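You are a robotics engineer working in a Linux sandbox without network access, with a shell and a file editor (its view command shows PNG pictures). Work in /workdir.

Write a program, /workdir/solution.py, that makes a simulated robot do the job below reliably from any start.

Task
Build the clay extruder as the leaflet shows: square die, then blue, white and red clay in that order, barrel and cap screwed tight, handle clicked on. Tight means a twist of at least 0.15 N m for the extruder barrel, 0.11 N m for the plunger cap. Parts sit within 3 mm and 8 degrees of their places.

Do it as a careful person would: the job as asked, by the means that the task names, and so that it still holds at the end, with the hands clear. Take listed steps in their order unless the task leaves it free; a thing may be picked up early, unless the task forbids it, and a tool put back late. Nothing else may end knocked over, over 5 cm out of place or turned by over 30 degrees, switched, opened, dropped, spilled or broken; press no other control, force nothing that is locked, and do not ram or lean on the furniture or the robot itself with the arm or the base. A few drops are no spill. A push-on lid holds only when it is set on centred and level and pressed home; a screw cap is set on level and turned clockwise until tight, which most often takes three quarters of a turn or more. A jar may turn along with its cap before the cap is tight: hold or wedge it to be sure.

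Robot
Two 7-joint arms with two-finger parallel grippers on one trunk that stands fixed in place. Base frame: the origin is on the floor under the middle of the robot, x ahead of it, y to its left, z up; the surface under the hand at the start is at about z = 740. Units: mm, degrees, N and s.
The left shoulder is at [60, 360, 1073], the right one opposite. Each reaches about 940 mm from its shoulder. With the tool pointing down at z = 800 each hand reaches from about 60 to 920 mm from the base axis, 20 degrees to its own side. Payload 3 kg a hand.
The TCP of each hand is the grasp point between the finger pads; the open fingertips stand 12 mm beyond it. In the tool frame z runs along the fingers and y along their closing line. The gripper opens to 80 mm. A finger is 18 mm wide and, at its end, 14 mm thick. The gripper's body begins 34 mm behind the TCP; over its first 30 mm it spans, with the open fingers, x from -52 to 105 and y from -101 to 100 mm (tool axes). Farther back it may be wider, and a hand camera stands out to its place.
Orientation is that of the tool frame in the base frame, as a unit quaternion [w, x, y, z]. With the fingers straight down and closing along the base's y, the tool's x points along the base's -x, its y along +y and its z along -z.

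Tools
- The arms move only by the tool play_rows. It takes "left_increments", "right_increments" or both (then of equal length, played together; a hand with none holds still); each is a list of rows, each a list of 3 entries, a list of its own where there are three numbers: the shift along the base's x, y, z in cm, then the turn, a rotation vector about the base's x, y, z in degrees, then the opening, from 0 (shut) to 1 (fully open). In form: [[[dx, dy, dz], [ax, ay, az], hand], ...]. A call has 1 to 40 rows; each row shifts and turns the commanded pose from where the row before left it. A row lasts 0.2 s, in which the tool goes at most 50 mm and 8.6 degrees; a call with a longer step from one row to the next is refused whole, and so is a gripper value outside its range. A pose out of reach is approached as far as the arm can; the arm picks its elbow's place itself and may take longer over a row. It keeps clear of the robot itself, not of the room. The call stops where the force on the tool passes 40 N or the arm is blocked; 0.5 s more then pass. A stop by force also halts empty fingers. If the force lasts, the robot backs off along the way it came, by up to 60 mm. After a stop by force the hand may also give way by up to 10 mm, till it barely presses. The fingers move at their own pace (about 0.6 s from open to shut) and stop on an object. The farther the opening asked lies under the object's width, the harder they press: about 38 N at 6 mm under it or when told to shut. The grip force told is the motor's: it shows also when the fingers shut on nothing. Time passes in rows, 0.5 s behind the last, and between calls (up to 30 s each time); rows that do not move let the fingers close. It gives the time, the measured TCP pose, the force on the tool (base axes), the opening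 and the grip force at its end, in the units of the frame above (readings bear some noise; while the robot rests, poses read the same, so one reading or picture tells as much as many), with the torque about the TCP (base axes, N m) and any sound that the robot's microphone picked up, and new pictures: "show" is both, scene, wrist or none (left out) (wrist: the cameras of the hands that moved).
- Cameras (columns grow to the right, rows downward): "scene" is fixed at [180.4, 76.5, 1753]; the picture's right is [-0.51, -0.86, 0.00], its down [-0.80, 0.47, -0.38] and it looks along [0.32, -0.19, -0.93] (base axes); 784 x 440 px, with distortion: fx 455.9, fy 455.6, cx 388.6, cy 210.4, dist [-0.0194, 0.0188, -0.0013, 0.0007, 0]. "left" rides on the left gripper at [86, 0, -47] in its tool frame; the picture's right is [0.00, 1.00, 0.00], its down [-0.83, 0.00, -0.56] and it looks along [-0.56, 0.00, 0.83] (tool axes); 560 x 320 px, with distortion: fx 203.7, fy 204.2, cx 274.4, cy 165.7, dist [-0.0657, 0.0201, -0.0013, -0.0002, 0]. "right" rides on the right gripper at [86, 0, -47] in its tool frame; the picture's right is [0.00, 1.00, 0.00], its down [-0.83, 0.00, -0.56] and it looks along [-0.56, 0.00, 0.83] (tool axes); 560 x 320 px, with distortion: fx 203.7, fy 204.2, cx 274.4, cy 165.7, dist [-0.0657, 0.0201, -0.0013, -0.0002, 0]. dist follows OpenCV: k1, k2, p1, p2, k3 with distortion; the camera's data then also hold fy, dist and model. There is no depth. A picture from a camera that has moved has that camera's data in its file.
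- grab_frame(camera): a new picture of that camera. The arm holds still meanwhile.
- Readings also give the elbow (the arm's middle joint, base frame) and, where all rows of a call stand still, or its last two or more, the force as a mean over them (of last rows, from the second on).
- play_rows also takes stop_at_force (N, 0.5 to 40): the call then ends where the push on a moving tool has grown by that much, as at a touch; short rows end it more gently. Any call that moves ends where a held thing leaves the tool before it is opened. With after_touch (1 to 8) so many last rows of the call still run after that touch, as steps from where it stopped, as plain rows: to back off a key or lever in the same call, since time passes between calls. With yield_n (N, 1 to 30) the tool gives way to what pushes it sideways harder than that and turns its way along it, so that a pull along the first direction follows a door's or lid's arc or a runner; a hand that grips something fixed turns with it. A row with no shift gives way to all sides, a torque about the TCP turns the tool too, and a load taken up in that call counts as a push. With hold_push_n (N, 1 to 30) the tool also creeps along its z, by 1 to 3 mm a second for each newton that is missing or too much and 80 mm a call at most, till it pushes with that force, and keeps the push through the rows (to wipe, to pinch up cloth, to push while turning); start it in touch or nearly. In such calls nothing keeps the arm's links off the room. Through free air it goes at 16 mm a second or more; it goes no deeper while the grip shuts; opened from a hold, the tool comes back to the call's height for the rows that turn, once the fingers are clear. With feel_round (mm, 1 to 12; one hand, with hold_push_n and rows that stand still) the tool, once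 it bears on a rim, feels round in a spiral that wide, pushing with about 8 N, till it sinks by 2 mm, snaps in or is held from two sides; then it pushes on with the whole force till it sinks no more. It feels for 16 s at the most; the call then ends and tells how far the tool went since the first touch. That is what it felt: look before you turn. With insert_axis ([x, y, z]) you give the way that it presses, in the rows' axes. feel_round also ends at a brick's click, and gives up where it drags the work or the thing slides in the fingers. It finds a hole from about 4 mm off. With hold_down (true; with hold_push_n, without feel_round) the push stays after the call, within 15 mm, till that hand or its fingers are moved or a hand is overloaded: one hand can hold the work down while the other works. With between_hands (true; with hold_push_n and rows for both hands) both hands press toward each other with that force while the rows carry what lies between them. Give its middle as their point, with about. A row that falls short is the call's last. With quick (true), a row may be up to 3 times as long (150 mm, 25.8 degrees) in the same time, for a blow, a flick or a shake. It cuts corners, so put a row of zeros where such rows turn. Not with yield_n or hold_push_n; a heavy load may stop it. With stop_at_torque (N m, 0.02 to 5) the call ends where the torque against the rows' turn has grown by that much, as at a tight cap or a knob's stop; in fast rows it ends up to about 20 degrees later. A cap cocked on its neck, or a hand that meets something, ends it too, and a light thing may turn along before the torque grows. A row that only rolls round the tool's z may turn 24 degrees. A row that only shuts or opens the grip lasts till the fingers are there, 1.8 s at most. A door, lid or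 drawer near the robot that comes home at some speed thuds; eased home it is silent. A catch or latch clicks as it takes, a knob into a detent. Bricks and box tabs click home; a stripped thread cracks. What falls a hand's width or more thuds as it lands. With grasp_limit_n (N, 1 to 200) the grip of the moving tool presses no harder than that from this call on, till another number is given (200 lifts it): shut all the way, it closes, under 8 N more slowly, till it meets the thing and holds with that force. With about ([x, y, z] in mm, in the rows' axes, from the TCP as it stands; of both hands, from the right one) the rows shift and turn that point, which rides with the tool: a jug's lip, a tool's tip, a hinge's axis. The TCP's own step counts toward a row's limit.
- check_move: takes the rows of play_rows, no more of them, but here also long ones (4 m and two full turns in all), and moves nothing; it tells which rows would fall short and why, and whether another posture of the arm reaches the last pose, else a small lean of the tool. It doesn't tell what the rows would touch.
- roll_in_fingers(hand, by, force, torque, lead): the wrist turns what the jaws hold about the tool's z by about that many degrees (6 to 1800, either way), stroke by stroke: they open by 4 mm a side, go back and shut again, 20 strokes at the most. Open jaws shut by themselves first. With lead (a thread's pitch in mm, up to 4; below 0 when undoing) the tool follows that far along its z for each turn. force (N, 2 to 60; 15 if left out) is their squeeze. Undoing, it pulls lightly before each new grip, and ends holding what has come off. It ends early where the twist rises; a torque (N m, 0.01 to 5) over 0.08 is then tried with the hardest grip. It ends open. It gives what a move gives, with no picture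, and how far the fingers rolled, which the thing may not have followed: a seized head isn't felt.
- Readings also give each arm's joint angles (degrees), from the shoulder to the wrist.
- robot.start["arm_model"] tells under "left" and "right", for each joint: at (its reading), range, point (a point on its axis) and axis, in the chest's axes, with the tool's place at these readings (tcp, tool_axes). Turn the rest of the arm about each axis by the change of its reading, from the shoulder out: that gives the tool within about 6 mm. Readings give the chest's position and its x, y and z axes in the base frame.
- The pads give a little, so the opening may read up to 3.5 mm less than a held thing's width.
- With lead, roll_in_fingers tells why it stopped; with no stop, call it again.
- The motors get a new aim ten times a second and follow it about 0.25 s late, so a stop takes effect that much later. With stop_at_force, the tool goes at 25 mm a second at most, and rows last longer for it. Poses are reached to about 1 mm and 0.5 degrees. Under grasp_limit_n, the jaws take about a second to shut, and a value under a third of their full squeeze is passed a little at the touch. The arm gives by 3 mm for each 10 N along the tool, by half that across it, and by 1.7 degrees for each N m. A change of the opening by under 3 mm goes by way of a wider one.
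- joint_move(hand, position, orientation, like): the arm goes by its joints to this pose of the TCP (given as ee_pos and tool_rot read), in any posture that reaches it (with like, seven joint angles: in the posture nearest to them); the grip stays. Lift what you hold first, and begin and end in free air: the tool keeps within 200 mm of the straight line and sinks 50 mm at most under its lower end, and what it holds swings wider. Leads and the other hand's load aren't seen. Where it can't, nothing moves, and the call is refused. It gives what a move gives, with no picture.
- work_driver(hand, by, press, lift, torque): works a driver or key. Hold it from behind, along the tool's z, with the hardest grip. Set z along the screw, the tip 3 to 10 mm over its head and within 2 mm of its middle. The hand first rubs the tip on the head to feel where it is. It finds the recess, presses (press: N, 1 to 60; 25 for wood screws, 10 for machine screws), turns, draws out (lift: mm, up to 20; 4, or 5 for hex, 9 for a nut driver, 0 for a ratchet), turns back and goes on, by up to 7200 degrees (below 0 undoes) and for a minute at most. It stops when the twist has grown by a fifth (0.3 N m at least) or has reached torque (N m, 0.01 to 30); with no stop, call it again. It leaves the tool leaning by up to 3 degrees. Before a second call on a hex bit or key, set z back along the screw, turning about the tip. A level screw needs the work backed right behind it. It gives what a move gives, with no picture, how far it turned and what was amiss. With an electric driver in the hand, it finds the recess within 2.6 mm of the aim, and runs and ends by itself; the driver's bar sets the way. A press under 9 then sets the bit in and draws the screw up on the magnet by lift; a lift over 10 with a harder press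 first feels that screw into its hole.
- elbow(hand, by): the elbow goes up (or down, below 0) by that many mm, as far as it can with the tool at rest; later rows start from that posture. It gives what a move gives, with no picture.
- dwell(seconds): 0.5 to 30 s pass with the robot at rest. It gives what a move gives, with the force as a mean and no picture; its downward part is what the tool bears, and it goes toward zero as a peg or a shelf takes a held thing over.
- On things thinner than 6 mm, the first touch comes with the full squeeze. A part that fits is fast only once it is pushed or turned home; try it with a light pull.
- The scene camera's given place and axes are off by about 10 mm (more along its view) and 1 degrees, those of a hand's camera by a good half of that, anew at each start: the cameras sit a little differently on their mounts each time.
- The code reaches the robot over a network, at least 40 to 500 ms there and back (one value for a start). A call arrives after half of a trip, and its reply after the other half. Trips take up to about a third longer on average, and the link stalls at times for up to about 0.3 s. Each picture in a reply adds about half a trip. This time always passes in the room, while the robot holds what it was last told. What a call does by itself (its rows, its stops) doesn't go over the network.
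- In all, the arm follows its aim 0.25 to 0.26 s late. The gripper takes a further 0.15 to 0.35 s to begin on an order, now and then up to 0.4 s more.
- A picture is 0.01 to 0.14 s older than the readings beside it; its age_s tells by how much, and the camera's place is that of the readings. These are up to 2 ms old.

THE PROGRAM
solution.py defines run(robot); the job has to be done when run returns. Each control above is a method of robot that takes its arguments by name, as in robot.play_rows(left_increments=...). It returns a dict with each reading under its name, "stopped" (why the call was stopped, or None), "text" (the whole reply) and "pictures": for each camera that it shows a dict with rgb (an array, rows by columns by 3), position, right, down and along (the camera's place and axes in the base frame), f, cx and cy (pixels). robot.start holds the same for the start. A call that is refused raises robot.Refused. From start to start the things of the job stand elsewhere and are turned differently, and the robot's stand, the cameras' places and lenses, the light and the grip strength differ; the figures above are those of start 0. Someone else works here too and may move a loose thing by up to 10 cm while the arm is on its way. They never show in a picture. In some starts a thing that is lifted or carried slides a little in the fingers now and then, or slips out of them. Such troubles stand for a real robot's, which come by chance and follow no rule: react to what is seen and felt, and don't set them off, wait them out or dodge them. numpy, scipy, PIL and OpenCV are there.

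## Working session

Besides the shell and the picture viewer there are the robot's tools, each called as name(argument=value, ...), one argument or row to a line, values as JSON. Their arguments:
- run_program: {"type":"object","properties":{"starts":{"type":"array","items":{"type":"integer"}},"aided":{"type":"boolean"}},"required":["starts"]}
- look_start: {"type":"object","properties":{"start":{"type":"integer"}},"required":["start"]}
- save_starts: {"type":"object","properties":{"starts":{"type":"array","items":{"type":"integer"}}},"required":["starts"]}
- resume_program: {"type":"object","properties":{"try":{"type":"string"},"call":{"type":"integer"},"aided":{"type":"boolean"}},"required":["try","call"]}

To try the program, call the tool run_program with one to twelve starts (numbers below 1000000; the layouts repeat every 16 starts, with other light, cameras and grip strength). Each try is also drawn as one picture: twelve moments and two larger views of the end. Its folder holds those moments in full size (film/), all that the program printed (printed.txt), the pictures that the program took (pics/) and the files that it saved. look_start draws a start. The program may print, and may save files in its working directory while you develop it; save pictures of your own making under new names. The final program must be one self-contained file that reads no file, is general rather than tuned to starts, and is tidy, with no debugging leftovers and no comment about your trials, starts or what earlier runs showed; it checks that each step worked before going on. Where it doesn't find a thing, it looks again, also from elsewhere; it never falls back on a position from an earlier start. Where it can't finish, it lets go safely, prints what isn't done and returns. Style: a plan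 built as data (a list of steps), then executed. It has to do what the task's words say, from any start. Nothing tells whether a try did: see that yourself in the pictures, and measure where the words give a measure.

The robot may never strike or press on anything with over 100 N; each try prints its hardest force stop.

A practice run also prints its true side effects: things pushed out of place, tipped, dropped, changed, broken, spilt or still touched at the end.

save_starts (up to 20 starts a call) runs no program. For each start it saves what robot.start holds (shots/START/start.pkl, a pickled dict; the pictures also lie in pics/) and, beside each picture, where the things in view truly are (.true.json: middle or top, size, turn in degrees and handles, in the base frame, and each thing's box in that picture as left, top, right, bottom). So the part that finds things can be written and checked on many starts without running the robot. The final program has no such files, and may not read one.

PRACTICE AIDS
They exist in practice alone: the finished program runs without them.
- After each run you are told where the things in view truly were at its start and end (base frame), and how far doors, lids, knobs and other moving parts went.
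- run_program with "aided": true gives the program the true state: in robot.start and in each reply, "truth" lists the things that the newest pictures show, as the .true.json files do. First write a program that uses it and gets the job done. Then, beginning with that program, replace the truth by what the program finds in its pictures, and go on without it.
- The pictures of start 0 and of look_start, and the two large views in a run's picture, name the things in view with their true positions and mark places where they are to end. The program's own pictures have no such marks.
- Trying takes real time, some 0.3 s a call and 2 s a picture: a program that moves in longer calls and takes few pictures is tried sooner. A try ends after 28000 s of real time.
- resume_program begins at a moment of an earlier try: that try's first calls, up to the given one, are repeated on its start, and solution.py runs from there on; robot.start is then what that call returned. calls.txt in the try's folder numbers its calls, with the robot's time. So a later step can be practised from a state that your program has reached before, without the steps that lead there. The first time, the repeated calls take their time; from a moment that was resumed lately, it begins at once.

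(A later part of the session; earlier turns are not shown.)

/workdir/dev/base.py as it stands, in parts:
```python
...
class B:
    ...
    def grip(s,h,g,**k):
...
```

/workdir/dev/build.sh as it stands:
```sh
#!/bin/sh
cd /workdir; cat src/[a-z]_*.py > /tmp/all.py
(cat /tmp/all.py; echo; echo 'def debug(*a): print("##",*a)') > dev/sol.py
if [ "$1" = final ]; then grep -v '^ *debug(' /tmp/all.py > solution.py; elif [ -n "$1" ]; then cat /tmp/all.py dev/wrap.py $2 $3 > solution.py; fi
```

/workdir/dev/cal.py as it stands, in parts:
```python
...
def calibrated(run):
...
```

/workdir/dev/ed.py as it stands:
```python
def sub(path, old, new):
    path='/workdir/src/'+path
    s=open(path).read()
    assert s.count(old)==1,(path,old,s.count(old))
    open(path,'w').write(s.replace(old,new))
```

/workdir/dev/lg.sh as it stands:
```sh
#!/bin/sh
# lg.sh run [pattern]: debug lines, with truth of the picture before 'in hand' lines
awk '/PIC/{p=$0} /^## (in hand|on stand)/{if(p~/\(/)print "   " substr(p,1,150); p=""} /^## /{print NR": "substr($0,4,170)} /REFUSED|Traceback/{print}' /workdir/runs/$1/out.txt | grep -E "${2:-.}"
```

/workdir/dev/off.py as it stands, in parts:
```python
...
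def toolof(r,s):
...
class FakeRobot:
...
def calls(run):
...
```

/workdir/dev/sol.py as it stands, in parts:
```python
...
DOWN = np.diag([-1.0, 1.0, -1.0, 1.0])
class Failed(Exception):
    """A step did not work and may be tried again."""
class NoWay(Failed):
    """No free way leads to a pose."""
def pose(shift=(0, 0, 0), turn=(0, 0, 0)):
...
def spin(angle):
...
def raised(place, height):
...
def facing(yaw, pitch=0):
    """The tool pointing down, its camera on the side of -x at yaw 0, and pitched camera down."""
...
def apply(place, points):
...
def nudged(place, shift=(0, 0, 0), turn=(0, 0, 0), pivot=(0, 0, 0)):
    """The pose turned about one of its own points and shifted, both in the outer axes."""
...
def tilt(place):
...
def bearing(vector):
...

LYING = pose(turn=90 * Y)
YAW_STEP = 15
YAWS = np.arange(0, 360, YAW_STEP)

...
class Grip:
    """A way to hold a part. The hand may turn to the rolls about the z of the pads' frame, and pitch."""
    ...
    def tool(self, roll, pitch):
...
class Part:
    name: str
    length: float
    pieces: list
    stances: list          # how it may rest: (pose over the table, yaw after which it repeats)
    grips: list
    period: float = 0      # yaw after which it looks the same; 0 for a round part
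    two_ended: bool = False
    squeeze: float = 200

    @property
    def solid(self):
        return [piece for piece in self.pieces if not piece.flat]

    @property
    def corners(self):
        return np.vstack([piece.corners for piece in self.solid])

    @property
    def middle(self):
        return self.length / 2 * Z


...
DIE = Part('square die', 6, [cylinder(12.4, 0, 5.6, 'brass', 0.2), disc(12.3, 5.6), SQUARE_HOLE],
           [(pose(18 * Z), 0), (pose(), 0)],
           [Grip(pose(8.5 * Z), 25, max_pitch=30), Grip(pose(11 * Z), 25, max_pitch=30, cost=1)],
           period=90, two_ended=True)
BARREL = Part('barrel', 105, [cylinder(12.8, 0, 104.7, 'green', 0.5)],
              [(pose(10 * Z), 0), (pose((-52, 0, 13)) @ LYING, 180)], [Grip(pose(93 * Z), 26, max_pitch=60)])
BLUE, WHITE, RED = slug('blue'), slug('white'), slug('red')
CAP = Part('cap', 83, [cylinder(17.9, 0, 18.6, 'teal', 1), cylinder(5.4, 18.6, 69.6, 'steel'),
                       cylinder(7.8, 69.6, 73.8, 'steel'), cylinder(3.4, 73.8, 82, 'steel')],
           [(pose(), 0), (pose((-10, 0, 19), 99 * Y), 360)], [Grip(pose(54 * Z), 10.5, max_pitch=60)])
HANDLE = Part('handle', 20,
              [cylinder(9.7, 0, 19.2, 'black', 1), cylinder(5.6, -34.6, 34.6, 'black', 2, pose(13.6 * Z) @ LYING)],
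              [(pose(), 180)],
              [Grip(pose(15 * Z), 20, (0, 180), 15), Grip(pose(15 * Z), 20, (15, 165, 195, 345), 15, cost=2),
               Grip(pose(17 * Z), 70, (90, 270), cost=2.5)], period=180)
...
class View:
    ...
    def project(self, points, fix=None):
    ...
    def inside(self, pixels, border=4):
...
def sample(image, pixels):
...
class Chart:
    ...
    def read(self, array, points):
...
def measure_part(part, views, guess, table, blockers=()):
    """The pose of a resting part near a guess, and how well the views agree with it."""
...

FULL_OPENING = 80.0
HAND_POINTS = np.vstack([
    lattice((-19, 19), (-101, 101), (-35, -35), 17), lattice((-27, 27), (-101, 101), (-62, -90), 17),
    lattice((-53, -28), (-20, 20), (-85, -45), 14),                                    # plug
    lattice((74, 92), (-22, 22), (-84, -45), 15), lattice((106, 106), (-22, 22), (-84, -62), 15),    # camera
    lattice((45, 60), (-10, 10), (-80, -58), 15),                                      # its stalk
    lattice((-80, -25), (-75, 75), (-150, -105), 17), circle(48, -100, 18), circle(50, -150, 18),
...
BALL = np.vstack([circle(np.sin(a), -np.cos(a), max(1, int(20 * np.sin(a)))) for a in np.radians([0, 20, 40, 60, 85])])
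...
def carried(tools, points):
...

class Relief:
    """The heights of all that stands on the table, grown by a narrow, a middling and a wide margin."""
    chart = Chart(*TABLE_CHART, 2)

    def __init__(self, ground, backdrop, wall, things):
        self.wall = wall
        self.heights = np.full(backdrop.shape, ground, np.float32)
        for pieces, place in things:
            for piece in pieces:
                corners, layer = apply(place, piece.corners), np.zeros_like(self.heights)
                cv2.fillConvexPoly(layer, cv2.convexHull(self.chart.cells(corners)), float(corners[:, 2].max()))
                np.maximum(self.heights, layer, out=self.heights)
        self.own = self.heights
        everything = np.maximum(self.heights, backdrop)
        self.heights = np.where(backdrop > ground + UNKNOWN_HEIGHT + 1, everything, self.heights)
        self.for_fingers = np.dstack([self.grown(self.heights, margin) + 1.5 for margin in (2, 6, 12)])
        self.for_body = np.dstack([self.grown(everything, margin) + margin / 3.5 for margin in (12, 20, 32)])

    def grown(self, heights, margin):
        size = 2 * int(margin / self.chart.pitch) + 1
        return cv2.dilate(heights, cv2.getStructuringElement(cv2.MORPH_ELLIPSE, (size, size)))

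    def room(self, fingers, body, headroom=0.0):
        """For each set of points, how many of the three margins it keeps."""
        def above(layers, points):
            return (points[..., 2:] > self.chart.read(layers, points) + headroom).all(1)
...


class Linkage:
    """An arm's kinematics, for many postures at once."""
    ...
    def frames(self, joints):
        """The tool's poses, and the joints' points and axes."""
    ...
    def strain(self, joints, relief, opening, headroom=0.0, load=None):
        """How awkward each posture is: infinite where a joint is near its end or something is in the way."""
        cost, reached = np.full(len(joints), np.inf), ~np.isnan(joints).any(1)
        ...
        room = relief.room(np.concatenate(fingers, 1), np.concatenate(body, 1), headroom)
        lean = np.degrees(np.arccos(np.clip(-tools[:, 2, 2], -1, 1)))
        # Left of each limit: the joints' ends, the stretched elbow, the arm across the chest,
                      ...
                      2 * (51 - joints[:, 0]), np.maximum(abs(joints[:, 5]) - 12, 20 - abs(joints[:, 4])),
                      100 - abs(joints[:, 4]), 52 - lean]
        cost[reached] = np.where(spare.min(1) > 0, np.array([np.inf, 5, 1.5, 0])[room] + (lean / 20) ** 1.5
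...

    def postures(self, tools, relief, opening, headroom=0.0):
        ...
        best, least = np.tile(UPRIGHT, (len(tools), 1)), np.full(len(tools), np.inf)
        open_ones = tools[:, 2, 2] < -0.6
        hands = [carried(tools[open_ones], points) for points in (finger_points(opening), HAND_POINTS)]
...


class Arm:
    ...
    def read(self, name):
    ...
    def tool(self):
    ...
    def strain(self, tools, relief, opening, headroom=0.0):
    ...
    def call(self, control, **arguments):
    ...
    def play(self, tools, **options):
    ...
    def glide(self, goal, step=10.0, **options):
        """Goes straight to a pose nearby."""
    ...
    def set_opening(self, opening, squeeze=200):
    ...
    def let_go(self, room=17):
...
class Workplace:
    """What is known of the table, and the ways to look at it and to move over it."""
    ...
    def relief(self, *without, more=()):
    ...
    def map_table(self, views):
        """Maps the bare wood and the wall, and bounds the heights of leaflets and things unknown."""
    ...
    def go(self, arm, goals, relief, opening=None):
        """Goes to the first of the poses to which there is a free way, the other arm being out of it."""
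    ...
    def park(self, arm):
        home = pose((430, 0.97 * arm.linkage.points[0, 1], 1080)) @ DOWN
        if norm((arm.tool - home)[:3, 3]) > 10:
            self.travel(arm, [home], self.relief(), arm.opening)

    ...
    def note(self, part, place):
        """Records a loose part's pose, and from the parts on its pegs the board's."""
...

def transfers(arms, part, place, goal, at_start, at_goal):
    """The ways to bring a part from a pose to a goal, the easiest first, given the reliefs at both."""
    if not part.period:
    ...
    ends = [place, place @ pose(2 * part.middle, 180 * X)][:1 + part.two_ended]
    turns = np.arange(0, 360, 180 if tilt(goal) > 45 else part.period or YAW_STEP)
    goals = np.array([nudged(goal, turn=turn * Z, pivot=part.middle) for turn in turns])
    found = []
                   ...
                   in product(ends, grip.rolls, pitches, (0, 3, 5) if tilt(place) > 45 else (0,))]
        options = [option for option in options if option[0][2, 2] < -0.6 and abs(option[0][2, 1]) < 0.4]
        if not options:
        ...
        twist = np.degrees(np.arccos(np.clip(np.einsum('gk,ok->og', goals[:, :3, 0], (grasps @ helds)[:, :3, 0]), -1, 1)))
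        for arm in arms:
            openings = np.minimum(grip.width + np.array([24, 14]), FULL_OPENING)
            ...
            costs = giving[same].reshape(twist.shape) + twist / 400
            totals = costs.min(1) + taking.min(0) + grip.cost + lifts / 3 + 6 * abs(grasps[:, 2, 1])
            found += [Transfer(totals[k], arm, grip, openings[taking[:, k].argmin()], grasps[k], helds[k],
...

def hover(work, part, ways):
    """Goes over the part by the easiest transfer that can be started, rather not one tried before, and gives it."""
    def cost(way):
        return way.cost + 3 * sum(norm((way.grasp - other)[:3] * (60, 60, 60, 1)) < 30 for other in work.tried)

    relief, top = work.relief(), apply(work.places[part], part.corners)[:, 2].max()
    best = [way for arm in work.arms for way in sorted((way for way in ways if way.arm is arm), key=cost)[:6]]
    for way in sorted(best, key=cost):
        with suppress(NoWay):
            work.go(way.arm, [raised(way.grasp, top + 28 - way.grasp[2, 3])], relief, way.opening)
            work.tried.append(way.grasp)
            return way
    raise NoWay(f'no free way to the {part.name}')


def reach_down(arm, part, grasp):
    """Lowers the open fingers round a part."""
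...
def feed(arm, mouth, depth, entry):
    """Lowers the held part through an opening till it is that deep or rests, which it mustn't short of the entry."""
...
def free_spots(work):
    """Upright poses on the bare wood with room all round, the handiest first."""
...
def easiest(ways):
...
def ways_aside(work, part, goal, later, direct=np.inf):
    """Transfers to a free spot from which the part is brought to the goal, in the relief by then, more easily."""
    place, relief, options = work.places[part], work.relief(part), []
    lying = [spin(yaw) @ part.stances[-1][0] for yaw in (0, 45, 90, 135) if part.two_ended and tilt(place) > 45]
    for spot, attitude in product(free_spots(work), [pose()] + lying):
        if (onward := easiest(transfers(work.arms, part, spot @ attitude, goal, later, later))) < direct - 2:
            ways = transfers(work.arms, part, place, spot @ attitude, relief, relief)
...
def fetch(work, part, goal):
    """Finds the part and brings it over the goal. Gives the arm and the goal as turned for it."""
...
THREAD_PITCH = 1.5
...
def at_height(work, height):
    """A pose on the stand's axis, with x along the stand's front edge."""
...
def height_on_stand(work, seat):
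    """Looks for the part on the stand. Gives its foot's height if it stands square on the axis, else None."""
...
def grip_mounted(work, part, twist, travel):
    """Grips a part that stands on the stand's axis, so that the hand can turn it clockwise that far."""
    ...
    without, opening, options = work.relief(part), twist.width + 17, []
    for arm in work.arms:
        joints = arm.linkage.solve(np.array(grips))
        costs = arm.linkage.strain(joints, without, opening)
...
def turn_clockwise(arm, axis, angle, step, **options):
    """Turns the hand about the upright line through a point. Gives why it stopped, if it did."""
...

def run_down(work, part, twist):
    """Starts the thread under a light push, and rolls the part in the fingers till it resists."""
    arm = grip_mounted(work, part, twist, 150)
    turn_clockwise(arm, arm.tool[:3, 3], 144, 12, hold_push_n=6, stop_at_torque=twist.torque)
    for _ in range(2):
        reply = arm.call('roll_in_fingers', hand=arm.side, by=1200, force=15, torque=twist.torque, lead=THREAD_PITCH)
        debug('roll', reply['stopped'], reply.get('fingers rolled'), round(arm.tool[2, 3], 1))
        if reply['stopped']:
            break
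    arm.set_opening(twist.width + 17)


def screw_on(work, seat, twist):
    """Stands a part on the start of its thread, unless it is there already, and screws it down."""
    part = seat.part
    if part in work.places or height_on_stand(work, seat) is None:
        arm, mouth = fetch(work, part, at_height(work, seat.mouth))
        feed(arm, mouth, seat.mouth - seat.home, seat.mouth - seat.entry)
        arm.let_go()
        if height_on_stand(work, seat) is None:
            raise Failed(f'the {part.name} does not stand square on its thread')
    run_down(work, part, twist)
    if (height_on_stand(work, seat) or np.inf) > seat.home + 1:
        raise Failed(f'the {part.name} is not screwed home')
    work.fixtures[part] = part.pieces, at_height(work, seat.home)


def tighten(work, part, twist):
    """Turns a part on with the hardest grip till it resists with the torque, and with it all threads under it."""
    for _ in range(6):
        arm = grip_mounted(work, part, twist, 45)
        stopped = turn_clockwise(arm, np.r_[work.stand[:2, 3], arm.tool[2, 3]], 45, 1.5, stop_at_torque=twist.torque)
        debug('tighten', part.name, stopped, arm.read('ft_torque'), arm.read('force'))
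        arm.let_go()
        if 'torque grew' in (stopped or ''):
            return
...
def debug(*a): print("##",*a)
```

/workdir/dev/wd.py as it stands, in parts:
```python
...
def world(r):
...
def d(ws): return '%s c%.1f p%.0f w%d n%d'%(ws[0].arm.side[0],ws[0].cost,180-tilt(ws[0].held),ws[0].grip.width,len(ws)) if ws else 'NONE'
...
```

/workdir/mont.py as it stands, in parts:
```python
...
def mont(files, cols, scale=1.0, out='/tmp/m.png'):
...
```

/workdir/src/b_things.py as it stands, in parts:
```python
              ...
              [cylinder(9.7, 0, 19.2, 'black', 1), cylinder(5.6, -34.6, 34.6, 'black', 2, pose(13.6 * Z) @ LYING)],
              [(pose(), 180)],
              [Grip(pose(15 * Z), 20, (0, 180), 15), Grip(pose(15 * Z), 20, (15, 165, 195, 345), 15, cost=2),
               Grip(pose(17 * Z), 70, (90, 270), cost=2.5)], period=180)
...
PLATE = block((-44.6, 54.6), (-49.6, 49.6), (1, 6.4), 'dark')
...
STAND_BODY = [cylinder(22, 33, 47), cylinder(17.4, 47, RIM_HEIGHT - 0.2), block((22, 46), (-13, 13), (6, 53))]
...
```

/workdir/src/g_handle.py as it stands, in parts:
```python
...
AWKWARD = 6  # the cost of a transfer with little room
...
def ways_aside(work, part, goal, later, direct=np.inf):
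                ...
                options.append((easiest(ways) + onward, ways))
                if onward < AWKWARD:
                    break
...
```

View /tmp/m.png

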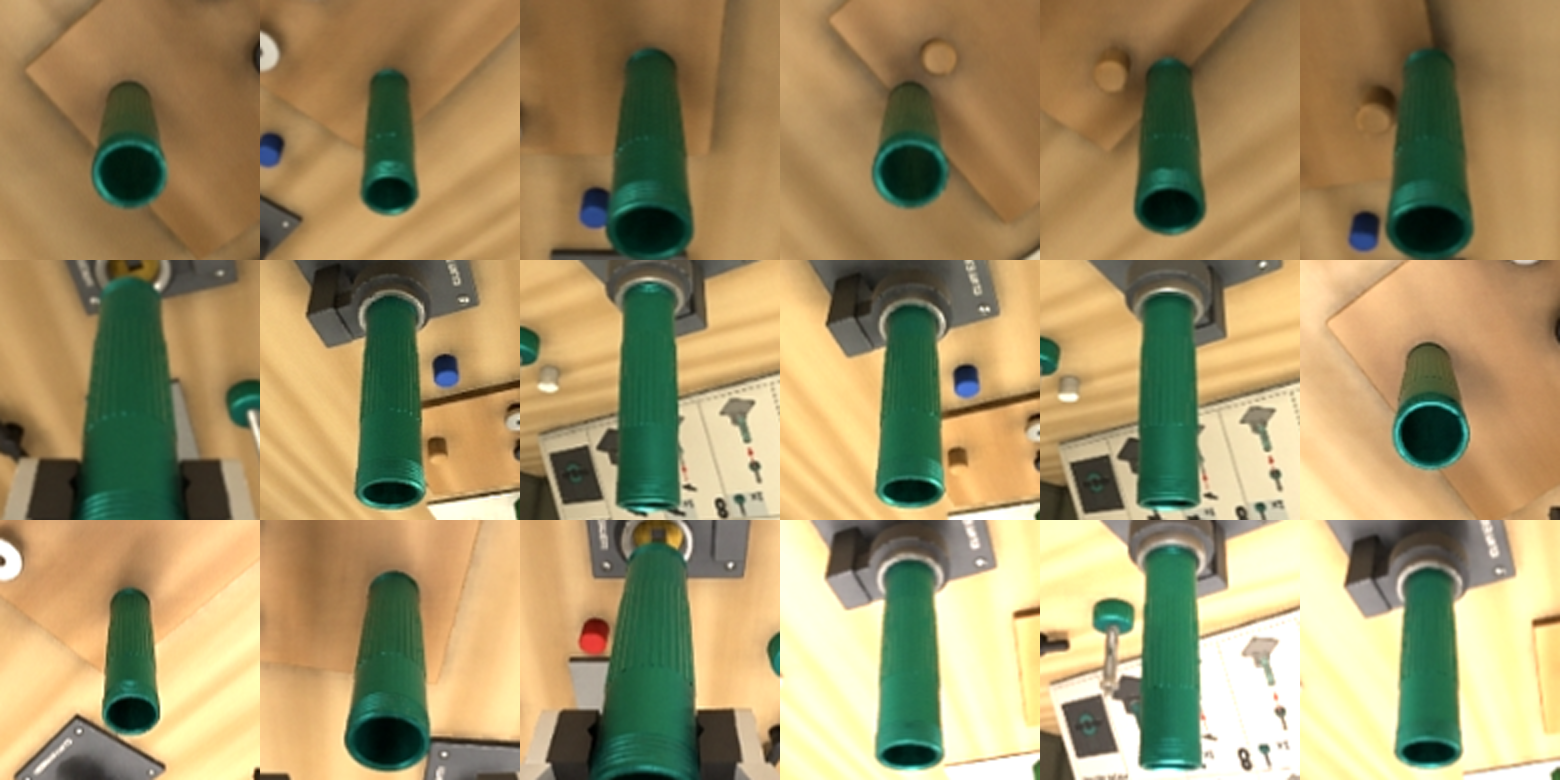

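```bash
cd /workdir/dev && cat > x3.py <<'E'

# topple injection (practice only)
_carry=carry; _dropped=set(); _dir={}
def carry(work,arm,goals):
    part=arm.part
    if part in (BARREL,CAP,HANDLE) and part not in _dropped:
        _dropped.add(part); now=arm.tool@arm.held
        spots=[]
        for spot in free_spots(work)[:2]:
            for yaw in YAWS[::2]:
                for lean in (48,-48):
                    axis=arm.tool[:3,1] if part is not HANDLE else now[:3,0]
                    p=nudged(nudged(now,turn=lean*axis),turn=yaw*Z)
                    p=pose(spot[:3,3]-apply(p,part.middle))@p
                    spots.append(raised(p,work.table-apply(p,part.corners)[:,2].min()))
        spots=np.array(spots); strain=arm.strain(raised(spots,12)@inv(arm.held),work.relief(),arm.width+30)
        _carry(work,arm,spots[np.argsort(strain)[:8]])
        _dir[part]=(arm.tool@arm.held)[:3,2]
        debug('DROP',part.name)
        arm.opening=min(arm.width+40,80); arm.part=None; arm.play([arm.tool]*5); arm.glide(raised(arm.tool,50)); arm.opening=0; arm.part=part
        arm.play([arm.tool]*4)
    return _carry(work,arm,goals)
_note=Workplace.note
def _n(self,part,place):
    if part is BARREL and part in _dir and tilt(place)>45 and place[:3,2]@_dir[part]>0:
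        place=place@pose(2*part.middle,180*X); debug('flipped')
    _note(self,part,place)
Workplace.note=_n
E
./build.sh dev dev/x3.py
```

```text
(no output)
```

run_program(
  starts=[52,59],
  aided=true,
)

```text
start 52: the program ran to its end; ended at 272 s after 148 calls; force stops 0; side effects: none; picture: runs/025_start52/film.png
truly, at the start (base frame, mm): square die middle [642.0, 211.0, 761.0], turned -91.0 degrees; clay slug middle [503.0, -187.0, 750.0], turned -69.0 degrees; clay slug middle [446.0, -328.0, 750.0], turned -7.0 degrees; clay slug middle [594.0, -9.0, 750.0], turned -10.0 degrees; extruder barrel middle [720.0, 123.0, 802.0], turned -91.0 degrees; plunger cap middle [562.0, -62.0, 781.0], turned 54.0 degrees; tee handle middle [708.0, -456.0, 750.0], turned 111.0 degrees; small tile middle [625.0, -300.0, 743.0], turned -90.0 degrees; round die middle [640.0, 97.0, 761.0], turned -91.0 degrees; triangle die middle [641.0, 154.0, 761.0], turned -91.0 degrees
truly, at the end (base frame, mm): square die middle [660.0, -80.0, 785.0], turned -90.0 degrees; clay slug middle [503.0, -187.0, 750.0], turned -69.0 degrees; clay slug middle [446.0, -328.0, 750.0], turned -7.0 degrees; clay slug middle [594.0, -9.0, 750.0], turned -10.0 degrees; extruder barrel middle [488.0, -63.0, 753.0], turned 166.0 degrees; plunger cap middle [562.0, -62.0, 781.0], turned 54.0 degrees; tee handle middle [708.0, -456.0, 750.0], turned 111.0 degrees; leaf rod middle [625.0, 347.0, 763.0], turned -80.0 degrees; filler rod middle [625.0, 406.0, 763.0], turned -97.0 degrees; leaf rod middle [625.0, 288.0, 763.0], turned -103.0 degrees; filler rod middle [625.0, 463.0, 763.0], turned -85.0 degrees; small tile middle [625.0, -300.0, 743.0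], turned -90.0 degrees; clay work tile middle [665.0, 405.0, 743.0], turned -90.0 degrees; leaf rod middle [700.0, 347.0, 763.0], turned -91.0 degrees; filler rod middle [705.0, 406.0, 763.0], turned -90.0 degrees; triangle die middle [641.0, 154.0, 761.0], turned -91.0 degrees
screw the barrel in: the barrel slipped out of the fingers
screw the barrel in: no free way to the barrel
screw the barrel in: no free way to the barrel
screw the barrel in: no free way to the barrel
screw the barrel in: no free way to the barrel
screw the barrel in: no free way to the barrel
Not done: screw the barrel in; drop in the blue clay; drop in the white clay; drop in the red clay; screw the cap on; tighten the cap and the barrel; click the handle on
calls 148 real 215 cpu 65

start 59: the program ran to its end; ended at 795 s after 338 calls; force stops 0; side effects: none; picture: runs/025_start59/film.png
truly, at the start (base frame, mm): square die middle [675.0, 109.0, 761.0], turned -91.0 degrees; clay slug middle [767.0, -183.0, 750.0], turned 96.0 degrees; clay slug middle [502.0, -209.0, 756.0], turned 1.0 degrees; clay slug middle [551.0, -263.0, 756.0], turned -131.0 degrees; extruder barrel middle [753.0, 21.0, 802.0], turned -91.0 degrees; plunger cap middle [681.0, -363.0, 781.0], turned 17.0 degrees; tee handle middle [760.0, -324.0, 750.0], turned -104.0 degrees; leaf rod middle [625.0, 238.0, 763.0], turned -103.0 degrees; leaf rod middle [625.0, 297.0, 763.0], turned -80.0 degrees; triangle die middle [673.0, 52.0, 761.0], turned -91.0 degrees; leaf rod middle [700.0, 297.0, 763.0], turned -91.0 degrees; round die middle [672.0, -5.0, 761.0], turned -91.0 degrees; filler rod middle [625.0, 356.0, 763.0], turned -97.0 degrees; die board middle [713.0, 52.0, 755.0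], turned -91.0 degrees; small tile middle [542.0, -292.0, 743.0], turned -58.0 degrees; filler rod middle [705.0, 356.0, 763.0], turned -90.0 degrees
truly, at the end (base frame, mm): clay slug middle [659.0, -130.0, 818.0], turned -8.0 degrees; clay slug middle [659.0, -130.0, 838.0], turned -122.0 degrees; extruder barrel middle [660.0, -130.0, 840.0], turned 133.0 degrees; plunger cap middle [451.0, -115.0, 754.0], turned 60.0 degrees; tee handle middle [760.0, -324.0, 750.0], turned -104.0 degrees; small tile middle [542.0, -292.0, 743.0], turned -58.0 degrees; filler rod middle [625.0, 356.0, 763.0], turned -97.0 degrees; leaf rod middle [625.0, 297.0, 763.0], turned -80.0 degrees; leaf rod middle [625.0, 238.0, 763.0], turned -103.0 degrees; clay work tile middle [665.0, 355.0, 743.0], turned -90.0 degrees; leaf rod middle [700.0, 297.0, 763.0], turned -91.0 degrees; filler rod middle [705.0, 356.0, 763.0], turned -90.0 degrees; filler rod middle [705.0, 413.0, 763.0], turned -91.0 degrees
screw the barrel in: the barrel slipped out of the fingers
screw the cap on: the cap slipped out of the fingers
screw the cap on: the cap lies where it cannot be gripped
screw the cap on: the cap lies where it cannot be gripped
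screw the cap on: the cap lies where it cannot be gripped
screw the cap on: the cap lies where it cannot be gripped
screw the cap on: the cap lies where it cannot be gripped
Not done: screw the cap on; tighten the cap and the barrel; click the handle on
calls 338 real 500 cpu 87
```

```bash
cd /workdir; dev/lg.sh 025_start52 | sed -n '/DROP/,$p' | cut -c1-140 | head -14; dev/lg.sh 025_start59 | sed -n '/DROP/,$p' | grep -v "clay\|hover\|bore" | cut -c1-140 | head -40; grep PIC runs/025_start59/out.txt | grep -o "('extruder[^)]*)\|('plunger[^)]*)" | uniq | tail -12
```

```text
115: DROP barrel
119: TROUBLE the barrel slipped out of the fingers
121: STEP screw the barrel in
127: on stand barrel [ 1.  -0.5  1.4] tilt 1.4 yaw 4.4 0.0
138: examine barrel [487.7 -62.9 752.7] 90 -14 0.92
139: flipped
140: neighbour cap 2 0.92
[119] joint_move REFUSED it found no way there; nothing moved
[120] joint_move REFUSED it found no way there; nothing moved
145: TROUBLE no free way to the barrel
146: STEP screw the barrel in
151: examine barrel [487.7 -63.1 752.7] 90 -14 0.94
152: neighbour cap 2 0.93
[126] joint_move REFUSED it found no way there; nothing moved
111: DROP barrel
115: TROUBLE the barrel slipped out of the fingers
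117: STEP screw the barrel in
123: on stand barrel [2.  0.8 1. ] tilt 2.8 yaw -2.5 0.0
134: examine barrel [ 516.3 -111.4  752.7] 90 116 0.95
135: flipped
139: way barrel left 14.8 pitch 45 open 50.0 to [520. -10. 740.]
   [125] PIC left [('extruder', [521.0, -9.0, 817.0], -32.0, 180)]
151: in hand barrel [-0.   0.3 -1.4] 0.53 16
152: held barrel [520.6 -10.  816.5] -151
164: examine barrel [521.4  -9.9 792.5] 0 -152 0.97
167: way barrel right 0.0 pitch 0 open 50.0 to [ 660. -130.  796.]
   [147] PIC right [('extruder', [660.0, -128.0, 874.0], -30.0, 180)]
178: in hand barrel [ 1.1 -0.3 -0.8] 0.89 1
179: held barrel [ 659.7 -128.2  874. ] 104
187: feed barrel False 7.7 of 8.0 [-0.3  0.7]
194: on stand barrel [-0.3  0.1 -1. ] tilt 0.3 yaw -3.6 0.93
207: roll None 950.0 876.0
209: roll None 900.0 877.0
218: on stand barrel [-0.1 -0.4 -0.8] tilt 0.3 yaw 1.2 0.94
227: neighbour cap 0 0.0
233: examine cap [ 681.7 -363.2  781.5] 0 26 0.8
315: neighbour cap 1 0.95
350: STEP screw the cap on
355: examine cap [ 681.6 -363.3  781.5] 0 20 0.77
358: way cap right 0.0 pitch 0 open 34.5 to [ 660. -130.  893.]
   [301] PIC right [('plunger ', [482.0, -131.0, 804.0], 72.0, 48)]
370: in hand cap [ 2.7  2.8 -2.8] 0.8 1
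371: held cap [ 481.5 -130.6  804.8] 148
372: DROP cap
376: TROUBLE the cap slipped out of the fingers
378: STEP screw the cap on
385: on stand cap [-0.1  0.6 14.6] tilt 3.1 yaw -9.0 0.02
396: examine cap [ 451.2 -114.6  753.9] 99 37 0.64
397: TROUBLE the cap lies where it cannot be gripped
398: STEP screw the cap on
403: examine cap [ 451.1 -114.6  753.9] 99 3 0.64
404: TROUBLE the cap lies where it cannot be gripped
405: STEP screw the cap on
410: examine cap [ 451.  -114.6  753.9] 99 28 0.64
('plunger ', [681.0, -363.0, 781.0], 17.0, 0)
('extruder', [480.0, -129.0, 809.0], -83.0, 48)
('extruder', [515.0, -112.0, 753.0], -64.0, 90)
('extruder', [521.0, -9.0, 817.0], -32.0, 180)
('extruder', [521.0, -10.0, 792.0], -32.0, 180)
('extruder', [660.0, -128.0, 874.0], -30.0, 180)
('extruder', [660.0, -129.0, 840.0], -29.0, 180)
('extruder', [660.0, -130.0, 840.0], 133.0, 180)
('extruder', [660.0, -130.0, 840.0], 132.0, 180)
('extruder', [660.0, -130.0, 840.0], 133.0, 180)
('plunger ', [482.0, -131.0, 804.0], 72.0, 48)
('plunger ', [451.0, -115.0, 754.0], 60.0, 100)
```

```bash
cd /workdir/dev && cat > t29.py <<'E'
from cal import *
ims=[]
def unroll(v,place):
    eye=apply(inv(place),v.eye);a0=np.arctan2(eye[1],eye[0]);A=a0+np.radians(np.arange(-60,60.1,2));Zs=np.arange(-4,109,.5)
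    P=np.array([[(12.8*np.cos(a),12.8*np.sin(a),z) for z in Zs] for a in A]);px=v.project(apply(place,P))
    return sample(v.rgb,px)
for run in ('025_start52','025_start59'):
    L,V,st=calibrated(run);n=0
    for v in V:
        t=[t for t in v.truth if t['name']=='extruder barrel']
        if t and t[0]['tilt']==90 and n<6:
            c=np.array(t[0]['centre']);p=v.project(c)
            if v.inside(p,40) and norm(v.eye-c)<230:
                n+=1
                best=max((measure_part(BARREL,[v],pose(c,y*Z)@LYING@pose(-BARREL.middle),740.) for y in range(0,180,15)),key=lambda o:o[1])[0]
                u=unroll(v,best);u=(u[...,::-1]*200/np.percentile(u,98)).clip(0,255).astype('u1')
                ims.append(cv2.resize(u,None,fx=2,fy=2,interpolation=cv2.INTER_CUBIC));print(run,round(bearing(best[:,2])),norm(v.eye-c).round())
mont(ims,3,1)
E
python t29.py; python t19.py 025_start52 | head -12 | cut -c1-200
```

```text
025_start52 76 187.0
025_start52 76 188.0
025_start52 76 187.0
025_start52 76 188.0
025_start52 76 187.0
025_start52 76 188.0
025_start59 26 187.0
025_start59 26 187.0
025_start59 26 126.0
025_start52 119 left [ 430.  350. 1080.] [  2. -32.  -0. 149.  -0.  63.   2.] -> [ 478. -104.  854.] [ 42.  51.  22.  78. -45.  94. -28.] dev 90 sink 0
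```

View /tmp/m.png

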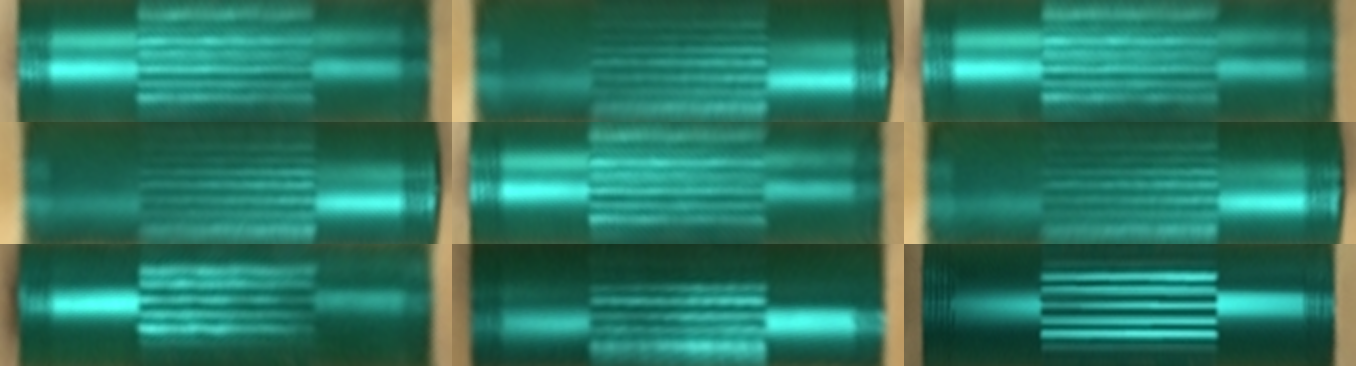

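```bash
cd /workdir/dev && cat > t30.py <<'E'
from off import *
import glob,os
rows=[]
for run in sorted(glob.glob('/workdir/runs/02[0-5]*')):
    L=calls(os.path.basename(run));K={s:Linkage(L[0][2],s) for s in('left','right')};last=dict(L[0][2])
    for n,k,r,t in L:
        if n=='joint_move':
            s=k['hand'];sg=1 if s=='right' else -1;J=np.array([k['like']]);T,P,A=K[s].frames(J)
            H=carried(T,HAND_POINTS)[0];o='left' if s=='right' else 'right';To=toolof(last,o);Ho=apply(To,HAND_POINTS)
            w=P[0,5];inner=K[s].inward*A[0,5];B=np.vstack([H,w+52*BALL,w+80*inner+50*BALL,P[0,6]+[0,0,150]])
            rows.append((isinstance(r,tuple),round(cKDTree(Ho).query(B)[0].min()),round(sg*w[1]),round(w[0]),round(w[2]),round(J[0,0]),round(J[0,2]),round(last[s+'_joint angles'][0]),int(last[s+'_grip_width']),s[0],run[-11:]))
        if not isinstance(r,tuple) and n!='grab_frame': last.update(r)
print('refused gap wy wx wz q1 q3 q1from width');[print(r) for r in sorted(set(r for r in rows if r[0]))]
print('accepted',len(rows));[print(r) for r in sorted(set(r for r in rows if not r[0]))[:8]];[print(r) for r in sorted(set(r for r in rows if not r[0]),key=lambda r:-r[2])[:8]]
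E
python t30.py
```

```text
refused gap wy wx wz q1 q3 q1from width
(True, 27, 157, 422, 1097, 39, 22, 2, 49, 'r', '023_start44')
(True, 27, 157, 427, 1098, 39, 22, 2, 49, 'r', '023_start44')
(True, 30, 162, 516, 1081, 49, 0, 2, 49, 'r', '021_start33')
(True, 31, 155, 503, 1089, 49, 0, 2, 38, 'r', '023_start62')
(True, 31, 155, 503, 1089, 49, 0, 2, 49, 'r', '021_start46')
(True, 31, 155, 503, 1089, 49, 0, 2, 49, 'r', '023_start62')
(True, 31, 184, 515, 1089, 50, 0, 2, 49, 'r', '021_start33')
(True, 32, 155, 503, 1089, 49, 0, 2, 38, 'r', '023_start46')
(True, 32, 155, 503, 1089, 49, 0, 2, 48, 'r', '023_start46')
(True, 34, 131, 420, 1089, 37, 22, 2, 49, 'r', '023_start44')
(True, 34, 161, 510, 1078, 49, 0, 2, 49, 'r', '021_start33')
(True, 50, 103, 550, 1107, 43, 0, 24, 18, 'l', '020_start34')
(True, 51, 104, 550, 1102, 43, 0, 24, 18, 'l', '020_start34')
(True, 66, 183, 416, 1055, 42, 22, 2, 49, 'l', '025_start52')
(True, 66, 184, 415, 1055, 42, 22, 2, 49, 'l', '025_start52')
(True, 66, 184, 416, 1055, 42, 22, 2, 49, 'l', '025_start52')
(True, 67, 184, 416, 1055, 42, 22, 2, 49, 'l', '025_start52')
(True, 72, 89, 556, 1085, 42, 0, 24, 18, 'l', '020_start34')
(True, 73, 89, 555, 1080, 42, 0, 24, 18, 'l', '020_start34')
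(True, 74, 92, 569, 1097, 42, 0, 24, 18, 'l', '020_start34')
(True, 76, 92, 569, 1088, 42, 0, 24, 18, 'l', '020_start34')
(True, 109, 66, 609, 1133, 38, 0, 24, 18, 'l', '020_start34')
(True, 112, 66, 609, 1123, 38, 0, 24, 18, 'l', '020_start34')
(True, 150, 51, 624, 1068, 36, 0, 12, 24, 'l', '020_start39')
(True, 153, 51, 624, 1061, 36, 0, 12, 24, 'l', '020_start39')
(True, 353, -202, 485, 1136, 20, 0, -8, 18, 'r', '020_start41')
(True, 353, -202, 485, 1136, 20, 0, 2, 18, 'r', '020_start41')
(True, 353, -202, 485, 1137, 20, 0, -9, 18, 'r', '020_start41')
(True, 357, -200, 487, 1119, 21, 0, -9, 18, 'r', '020_start41')
(True, 358, -200, 487, 1118, 21, 0, 2, 18, 'r', '020_start41')
(True, 358, -200, 487, 1119, 21, 0, -8, 18, 'r', '020_start41')
accepted 1666
(False, 21, 143, 518, 1088, 48, 0, 2, 49, 'r', '023_start62')
(False, 25, 139, 513, 1086, 48, 0, 2, 48, 'r', '023_start46')
(False, 27, 121, 441, 1096, 35, 22, 2, 49, 'r', '024_start48')
(False, 30, 107, 415, 1077, 35, 22, 2, 49, 'r', '023_start44')
(False, 31, 154, 516, 1089, 48, 0, 2, 49, 'r', '022_start37')
(False, 31, 154, 516, 1089, 48, 0, 2, 49, 'r', '024_start53')
(False, 32, 136, 512, 1089, 48, 0, 2, 49, 'r', '022_start42')
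(False, 32, 139, 479, 1089, 50, 0, 2, 48, 'r', '020_start41')
(False, 53, 163, 318, 1072, 46, 22, 2, 34, 'l', '023_start44')
(False, 31, 154, 516, 1089, 48, 0, 2, 49, 'r', '024_start53')
(False, 31, 154, 516, 1089, 48, 0, 2, 49, 'r', '022_start37')
(False, 21, 143, 518, 1088, 48, 0, 2, 49, 'r', '023_start62')
(False, 37, 142, 504, 1067, 48, 0, 2, 49, 'r', '021_start33')
(False, 32, 139, 479, 1089, 50, 0, 2, 48, 'r', '020_start41')
(False, 25, 139, 513, 1086, 48, 0, 2, 48, 'r', '023_start46')
(False, 32, 136, 512, 1089, 48, 0, 2, 49, 'r', '022_start42')
```

```bash
cd /workdir/dev && python - <<'E'
from ed import *
sub('f_cell.py',"""        home = pose((430, 0.97 * arm.linkage.points[0, 1], 1080)) @ DOWN
""","""        shoulder = arm.linkage.points[0, 1]
        home = pose((420, 1.07 * shoulder, 1090)) @ facing(-90 * np.sign(shoulder))
""")
sub('b_things.py',"LYING = pose(turn=90 * Y)\n","LYING = pose(turn=90 * Y)\nFLIPPED = pose(turn=179.9 * X)\n")
sub('b_things.py',"""[(pose(10 * Z), 0), (pose((-52, 0, 13)) @ LYING, 180)], [Grip(pose(93 * Z), 26, max_pitch=60)])""",
"""[(pose(10 * Z), 0), (pose((-52, 0, 13)) @ LYING, 180)],
              [Grip(pose(93 * Z), 26, max_pitch=90), Grip(pose(12 * Z) @ FLIPPED, 26, max_pitch=60)])""")
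sub('b_things.py',"10.5, max_pitch=60","10.5, max_pitch=97.5")
sub('b_things.py',"# how it may rest: (pose over the table, yaw after which it repeats)","# how it may rest, lying last: (pose over the table, yaw after which it looks the same)")
sub('e_motion.py',"52 - lean]","MAX_LEAN - lean]")
sub('e_motion.py',"FULL_OPENING = 80.0\n","FULL_OPENING = 80.0\nMAX_LEAN = 55\n")
sub('e_motion.py',"open_ones = tools[:, 2, 2] < -0.6","open_ones = leans(tools) < MAX_LEAN")
sub('e_motion.py',"lean = np.degrees(np.arccos(np.clip(-tools[:, 2, 2], -1, 1)))","lean = leans(tools)")
sub('e_motion.py',"class Relief:","""def leans(tools):
    return np.degrees(np.arccos(np.clip(-tools[..., 2, 2], -1, 1)))


class Relief:""")
sub('g_handle.py',"option[0][2, 2] < -0.6 and","leans(option[0]) < MAX_LEAN and")
sub('g_handle.py',"def transfers(arms, part,","def transfers(work, part,")
sub('g_handle.py',"for arm in arms:","for arm in work.arms:")
sub('g_handle.py','''    """The ways to bring a part from a pose to a goal, the easiest first, given the reliefs at both."""''',
'''    """The ways to bring a part from a pose to a goal, given the reliefs at both.

    The easiest come first; a grasp like one that has been tried counts as harder.
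    """''')
sub('g_handle.py',"    turns = np.arange(0, 360, 180 if tilt(goal) > 45 else part.period or YAW_STEP)\n",
"    turns = np.arange(0, 360, part.period or YAW_STEP) if tilt(goal) < 45 else [0, 180][:len(ends)]\n")
sub('g_handle.py',"        for arm in work.arms:\n            openings","""        repeats = sum(norm((grasps - tried) * (60, 60, 60, 1), axis=(1, 2)) < 30 for tried in work.tried)
        extra = grip.cost + lifts / 3 + 6 * abs(grasps[:, 2, 1]) + 3 * repeats
        for arm in work.arms:\n            openings""")
sub('g_handle.py',"taking.min(0) + grip.cost + lifts / 3 + 6 * abs(grasps[:, 2, 1])","taking.min(0) + extra")
s=open('../src/g_handle.py').read()
a,b=s.index('def hover'),s.index('def reach_down')
s=s[:a]+'''def hover(work, part, ways):
    """Goes over the part by the first of the transfers that can be started, and gives that transfer."""
    relief, top = work.relief(), apply(work.places[part], part.corners)[:, 2].max()
    best = [way for arm in work.arms for way in [way for way in ways if way.arm is arm][:6]]
    for way in sorted(best, key=lambda way: way.cost):
        work.tried.append(way.grasp)
        with suppress(NoWay):
            work.go(way.arm, [raised(way.grasp, top + 28 - way.grasp[2, 3])], relief, way.opening)
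            return way
    raise NoWay(f'no free way to the {part.name}')


'''+s[b:]
s=s.replace('transfers(work.arms,','transfers(work,')
s=s.replace("for yaw in (0, 45, 90, 135) if part.two_ended and tilt(place) > 45]","for yaw in YAWS[::3] if tilt(place) > 45]")
open('../src/g_handle.py','w').write(s)
sub('h_steps.py','transfers(work.arms,','transfers(work,')
s=open('../src/h_steps.py').read()
a,b=s.index('def run_down'),s.index('def tighten')
s=s[:a]+'''def run_down(work, part, twist):
    """Starts the thread under a light push, and rolls the part in the fingers. Tells whether it came to resist."""
    arm = grip_mounted(work, part, twist, 150)
    turn_clockwise(arm, arm.tool[:3, 3], 144, 12, hold_push_n=6, stop_at_torque=twist.torque)
    for _ in range(2):
        reply = arm.call('roll_in_fingers', hand=arm.side, by=1200, force=15, torque=twist.torque, lead=THREAD_PITCH)
        debug('roll', reply['stopped'], reply.get('fingers rolled'), round(arm.tool[2, 3], 1))
        if reply['stopped']:
            break
    arm.set_opening(twist.width + 17)
    return 'torque asked for' in (reply['stopped'] or '')


def screw_on(work, seat, twist):
    """Stands a part on the start of its thread, unless it is there already, and screws it down.

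    The barrel looks the same from both ends, but only one of them bites: the other sinks right in and spins.
    """
    part, sank = seat.part, False
    if part in work.places or height_on_stand(work, seat) is None:
        arm, mouth = fetch(work, part, at_height(work, seat.mouth))
        feed(arm, mouth, seat.mouth - seat.home, seat.mouth - seat.entry)
        arm.let_go()
        if (height := height_on_stand(work, seat)) is None:
            raise Failed(f'the {part.name} does not stand square on its thread')
        sank = height < seat.home + 1
    if not run_down(work, part, twist) and sank and part is BARREL:
        work.note(part, at_height(work, seat.home + part.length) @ FLIPPED)
        raise Failed(f'the {part.name} is upside down')
    if (height_on_stand(work, seat) or np.inf) > seat.home + 1:
        raise Failed(f'the {part.name} is not screwed home')
    work.fixtures[part] = part.pieces, at_height(work, seat.home)


'''+s[b:]
open('../src/h_steps.py','w').write(s)
E
./build.sh; python undefined.py sol.py | grep -v 'unused local'
cat > t31.py <<'E'
from wd import *
w=world('025_start59');del w.places[DIE];st=w.stand
def test(part,place,g):
    w.places[part]=place;R=w.relief(part);t=time.time();ws=transfers(w,part,place,g,R,R);t1=time.time();a=ways_aside(w,part,g,R,easiest(ws)) if easiest(ws)>12 else []
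    print(part.name,round(tilt(place)),round(bearing(place[:,2])),'direct',d(ws),round(t1-t,1),'aside',d(a),(round(tilt(a[0].goal)),round(bearing(a[0].goal[:,2]))) if a else '',round(time.time()-t1,1))
g=raised(st,56)@spin(90)
test(BARREL,w.places[BARREL],g)
test(BARREL,raised(st,153)@FLIPPED,g)
for yaw in range(0,360,60): test(BARREL,pose((516,-111,740),yaw*Z)@BARREL.stances[-1][0],g)
del w.places[BARREL];w.fixtures[BARREL]=BARREL.pieces,raised(st,48);g=raised(st,153)@spin(90)
test(CAP,w.places[CAP],g)
for yaw in range(0,360,60): test(CAP,pose((451,-114,740),yaw*Z)@CAP.stances[-1][0],g)
E
python t31.py
```

```text
unused {'run'}
unused methods []
long [227, 1202, 1208, 1307, 1341, 1421, 1461]
barrel 0 -114 direct l c0.0 p0 w26 n403 0.8 aside NONE  0.0
barrel 180 -90 direct NONE 1.2 aside r c7.0 p135 w26 n21 (90, -90) 58.2
barrel 90 0 direct NONE 0.4 aside r c0.0 p90 w26 n23 (90, 90) 33.6
barrel 90 60 direct r c13.7 p52 w26 n2 0.4 aside r c13.7 p52 w26 n2 (0, 0) 1.4
barrel 90 120 direct r c8.2 p52 w26 n5 0.5 aside NONE  0.0
barrel 90 180 direct l c9.9 p52 w26 n2 0.4 aside NONE  0.0
barrel 90 -120 direct l c15.2 p52 w26 n2 0.4 aside l c15.2 p52 w26 n2 (0, 0) 1.4
barrel 90 -60 direct NONE 0.4 aside r c4.7 p120 w26 n10 (90, 90) 32.3
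cap 0 142 direct r c0.0 p0 w10 n294 0.5 aside NONE  0.0
cap 99 0 direct NONE 0.2 aside r c1.6 p97 w10 n21 (99, 90) 16.9
cap 99 60 direct l c9.7 p52 w10 n2 0.2 aside NONE  0.0
cap 99 120 direct r c11.5 p52 w10 n1 0.2 aside NONE  0.0
cap 99 180 direct NONE 0.2 aside r c2.3 p97 w10 n19 (99, 90) 16.2
cap 99 -120 direct l c18.2 p52 w10 n1 0.2 aside l c18.2 p52 w10 n1 (0, 0) 1.0
cap 99 -60 direct NONE 0.2 aside r c1.8 p98 w10 n32 (99, 45) 16.6
```

```bash
cd /workdir/dev && python - <<'E'
from ed import *
sub('g_handle.py',"if onward < AWKWARD:","if onward < 2 * AWKWARD:")
sub('b_things.py',"              [(pose(), 180)],\n","              [(pose(), 180), (pose((0, 12, 9.7), 90 * X), 360)],\n")
E
./build.sh; cat > t32.py <<'E'
from wd import *
for run in sys.argv[1:]:
    L,V,st=calibrated(run);W=V[:19]
    w=Workplace(FakeRobot(L));w.stand=st;w.fixtures['stand']=[PLATE]+STAND_BODY,st;w.map_table(W)
    f=w.spot(HANDLE,W);o=[(round(tilt(p)),round(s,2)) for p,s in f[:4]]
    C=[v for v in V if 'handle' in v.tag][:2];o2=[]
    if C: o2=[(round(tilt(p)),round(s,2)) for p,s in w.spot(HANDLE,C,f[0][0][:3,3],50)]
    print(run,o,o2,flush=True)
E
(python t32.py 021_start33 021_start40 021_start45 022_start36 022_start37 022_start38 > /tmp/a.txt & python t32.py 022_start42 023_start43 023_start44 023_start46 020_start39 020_start34 > /tmp/b.txt; wait); cat /tmp/a.txt /tmp/b.txt
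```

```text
021_start33 [(0, np.float64(0.73)), (90, np.float64(0.37)), (100, np.float64(0.25)), (13, np.float64(0.16))] [(0, np.float64(0.9)), (98, np.float64(0.56)), (0, np.float64(0.15)), (67, np.float64(0.13))]
021_start40 [(0, np.float64(0.72)), (55, np.float64(0.62)), (108, np.float64(0.57)), (56, np.float64(0.51))] [(0, np.float64(0.88)), (122, np.float64(0.73)), (90, np.float64(0.23)), (16, np.float64(0.17))]
021_start45 [(107, np.float64(0.74)), (0, np.float64(0.73)), (0, np.float64(0.45)), (80, np.float64(0.41))] [(0, np.float64(0.88)), (90, np.float64(0.39)), (72, np.float64(0.24)), (12, np.float64(0.22))]
022_start36 [(0, np.float64(0.94)), (55, np.float64(0.72)), (71, np.float64(0.57)), (62, np.float64(0.54))] [(0, np.float64(0.96)), (118, np.float64(0.7)), (0, np.float64(0.25)), (77, np.float64(0.18))]
022_start37 [(0, np.float64(0.78)), (60, np.float64(0.66)), (0, np.float64(0.35)), (13, np.float64(0.35))] [(0, np.float64(0.84)), (99, np.float64(0.61)), (90, np.float64(0.14)), (17, np.float64(0.13))]
022_start38 [(0, np.float64(0.95)), (70, np.float64(0.39)), (26, np.float64(0.15)), (90, np.float64(0.08))] [(0, np.float64(0.92)), (80, np.float64(0.44)), (70, np.float64(0.22)), (10, np.float64(0.21))]
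022_start42 [(0, np.float64(0.77)), (66, np.float64(0.46)), (54, np.float64(0.44)), (79, np.float64(0.38))] [(0, np.float64(0.94)), (101, np.float64(0.75)), (80, np.float64(0.24)), (0, np.float64(0.2))]
023_start43 [(0, np.float64(0.66)), (64, np.float64(0.45)), (90, np.float64(0.43)), (21, np.float64(0.42))] [(0, np.float64(0.89)), (101, np.float64(0.7)), (90, np.float64(0.18)), (0, np.float64(0.17))]
023_start44 [(0, np.float64(0.94)), (51, np.float64(0.45)), (67, np.float64(0.43)), (109, np.float64(0.37))] [(0, np.float64(0.97)), (64, np.float64(0.72)), (14, np.float64(0.19)), (90, np.float64(0.18))]
023_start46 [(0, np.float64(0.86)), (105, np.float64(0.7)), (23, np.float64(0.39)), (16, np.float64(0.35))] [(0, np.float64(0.94)), (90, np.float64(0.4)), (0, np.float64(0.19)), (90, np.float64(0.16))]
020_start39 [(0, np.float64(0.97)), (118, np.float64(0.77)), (81, np.float64(0.57)), (20, np.float64(0.51))] [(0, np.float64(0.88)), (75, np.float64(0.62)), (75, np.float64(0.25)), (16, np.float64(0.16))]
020_start34 [(0, np.float64(0.92)), (90, np.float64(0.52)), (25, np.float64(0.38)), (16, np.float64(0.37))] [(0, np.float64(0.72)), (99, np.float64(0.68)), (90, np.float64(0.18)), (13, np.float64(0.14))]
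```

```bash
cd /workdir/dev && python - <<'E'
from ed import *
sub('b_things.py',"              [(pose(), 180), (pose((0, 12, 9.7), 90 * X), 360)],\n","              [(pose(), 180)],\n")
E
sed -i 's/if part in (BARREL,CAP,HANDLE) and/if part in (BARREL,CAP) and/; s/and place\[:3,2\]@_dir\[part\]>0:/and place[:3,2]@_dir[part]>0 and "f" not in _dir:/; s/debug(.flipped.)/debug("flipped"); _dir["f"]=1/' x3.py; ./build.sh dev dev/x3.py
```

```text
(no output)
```

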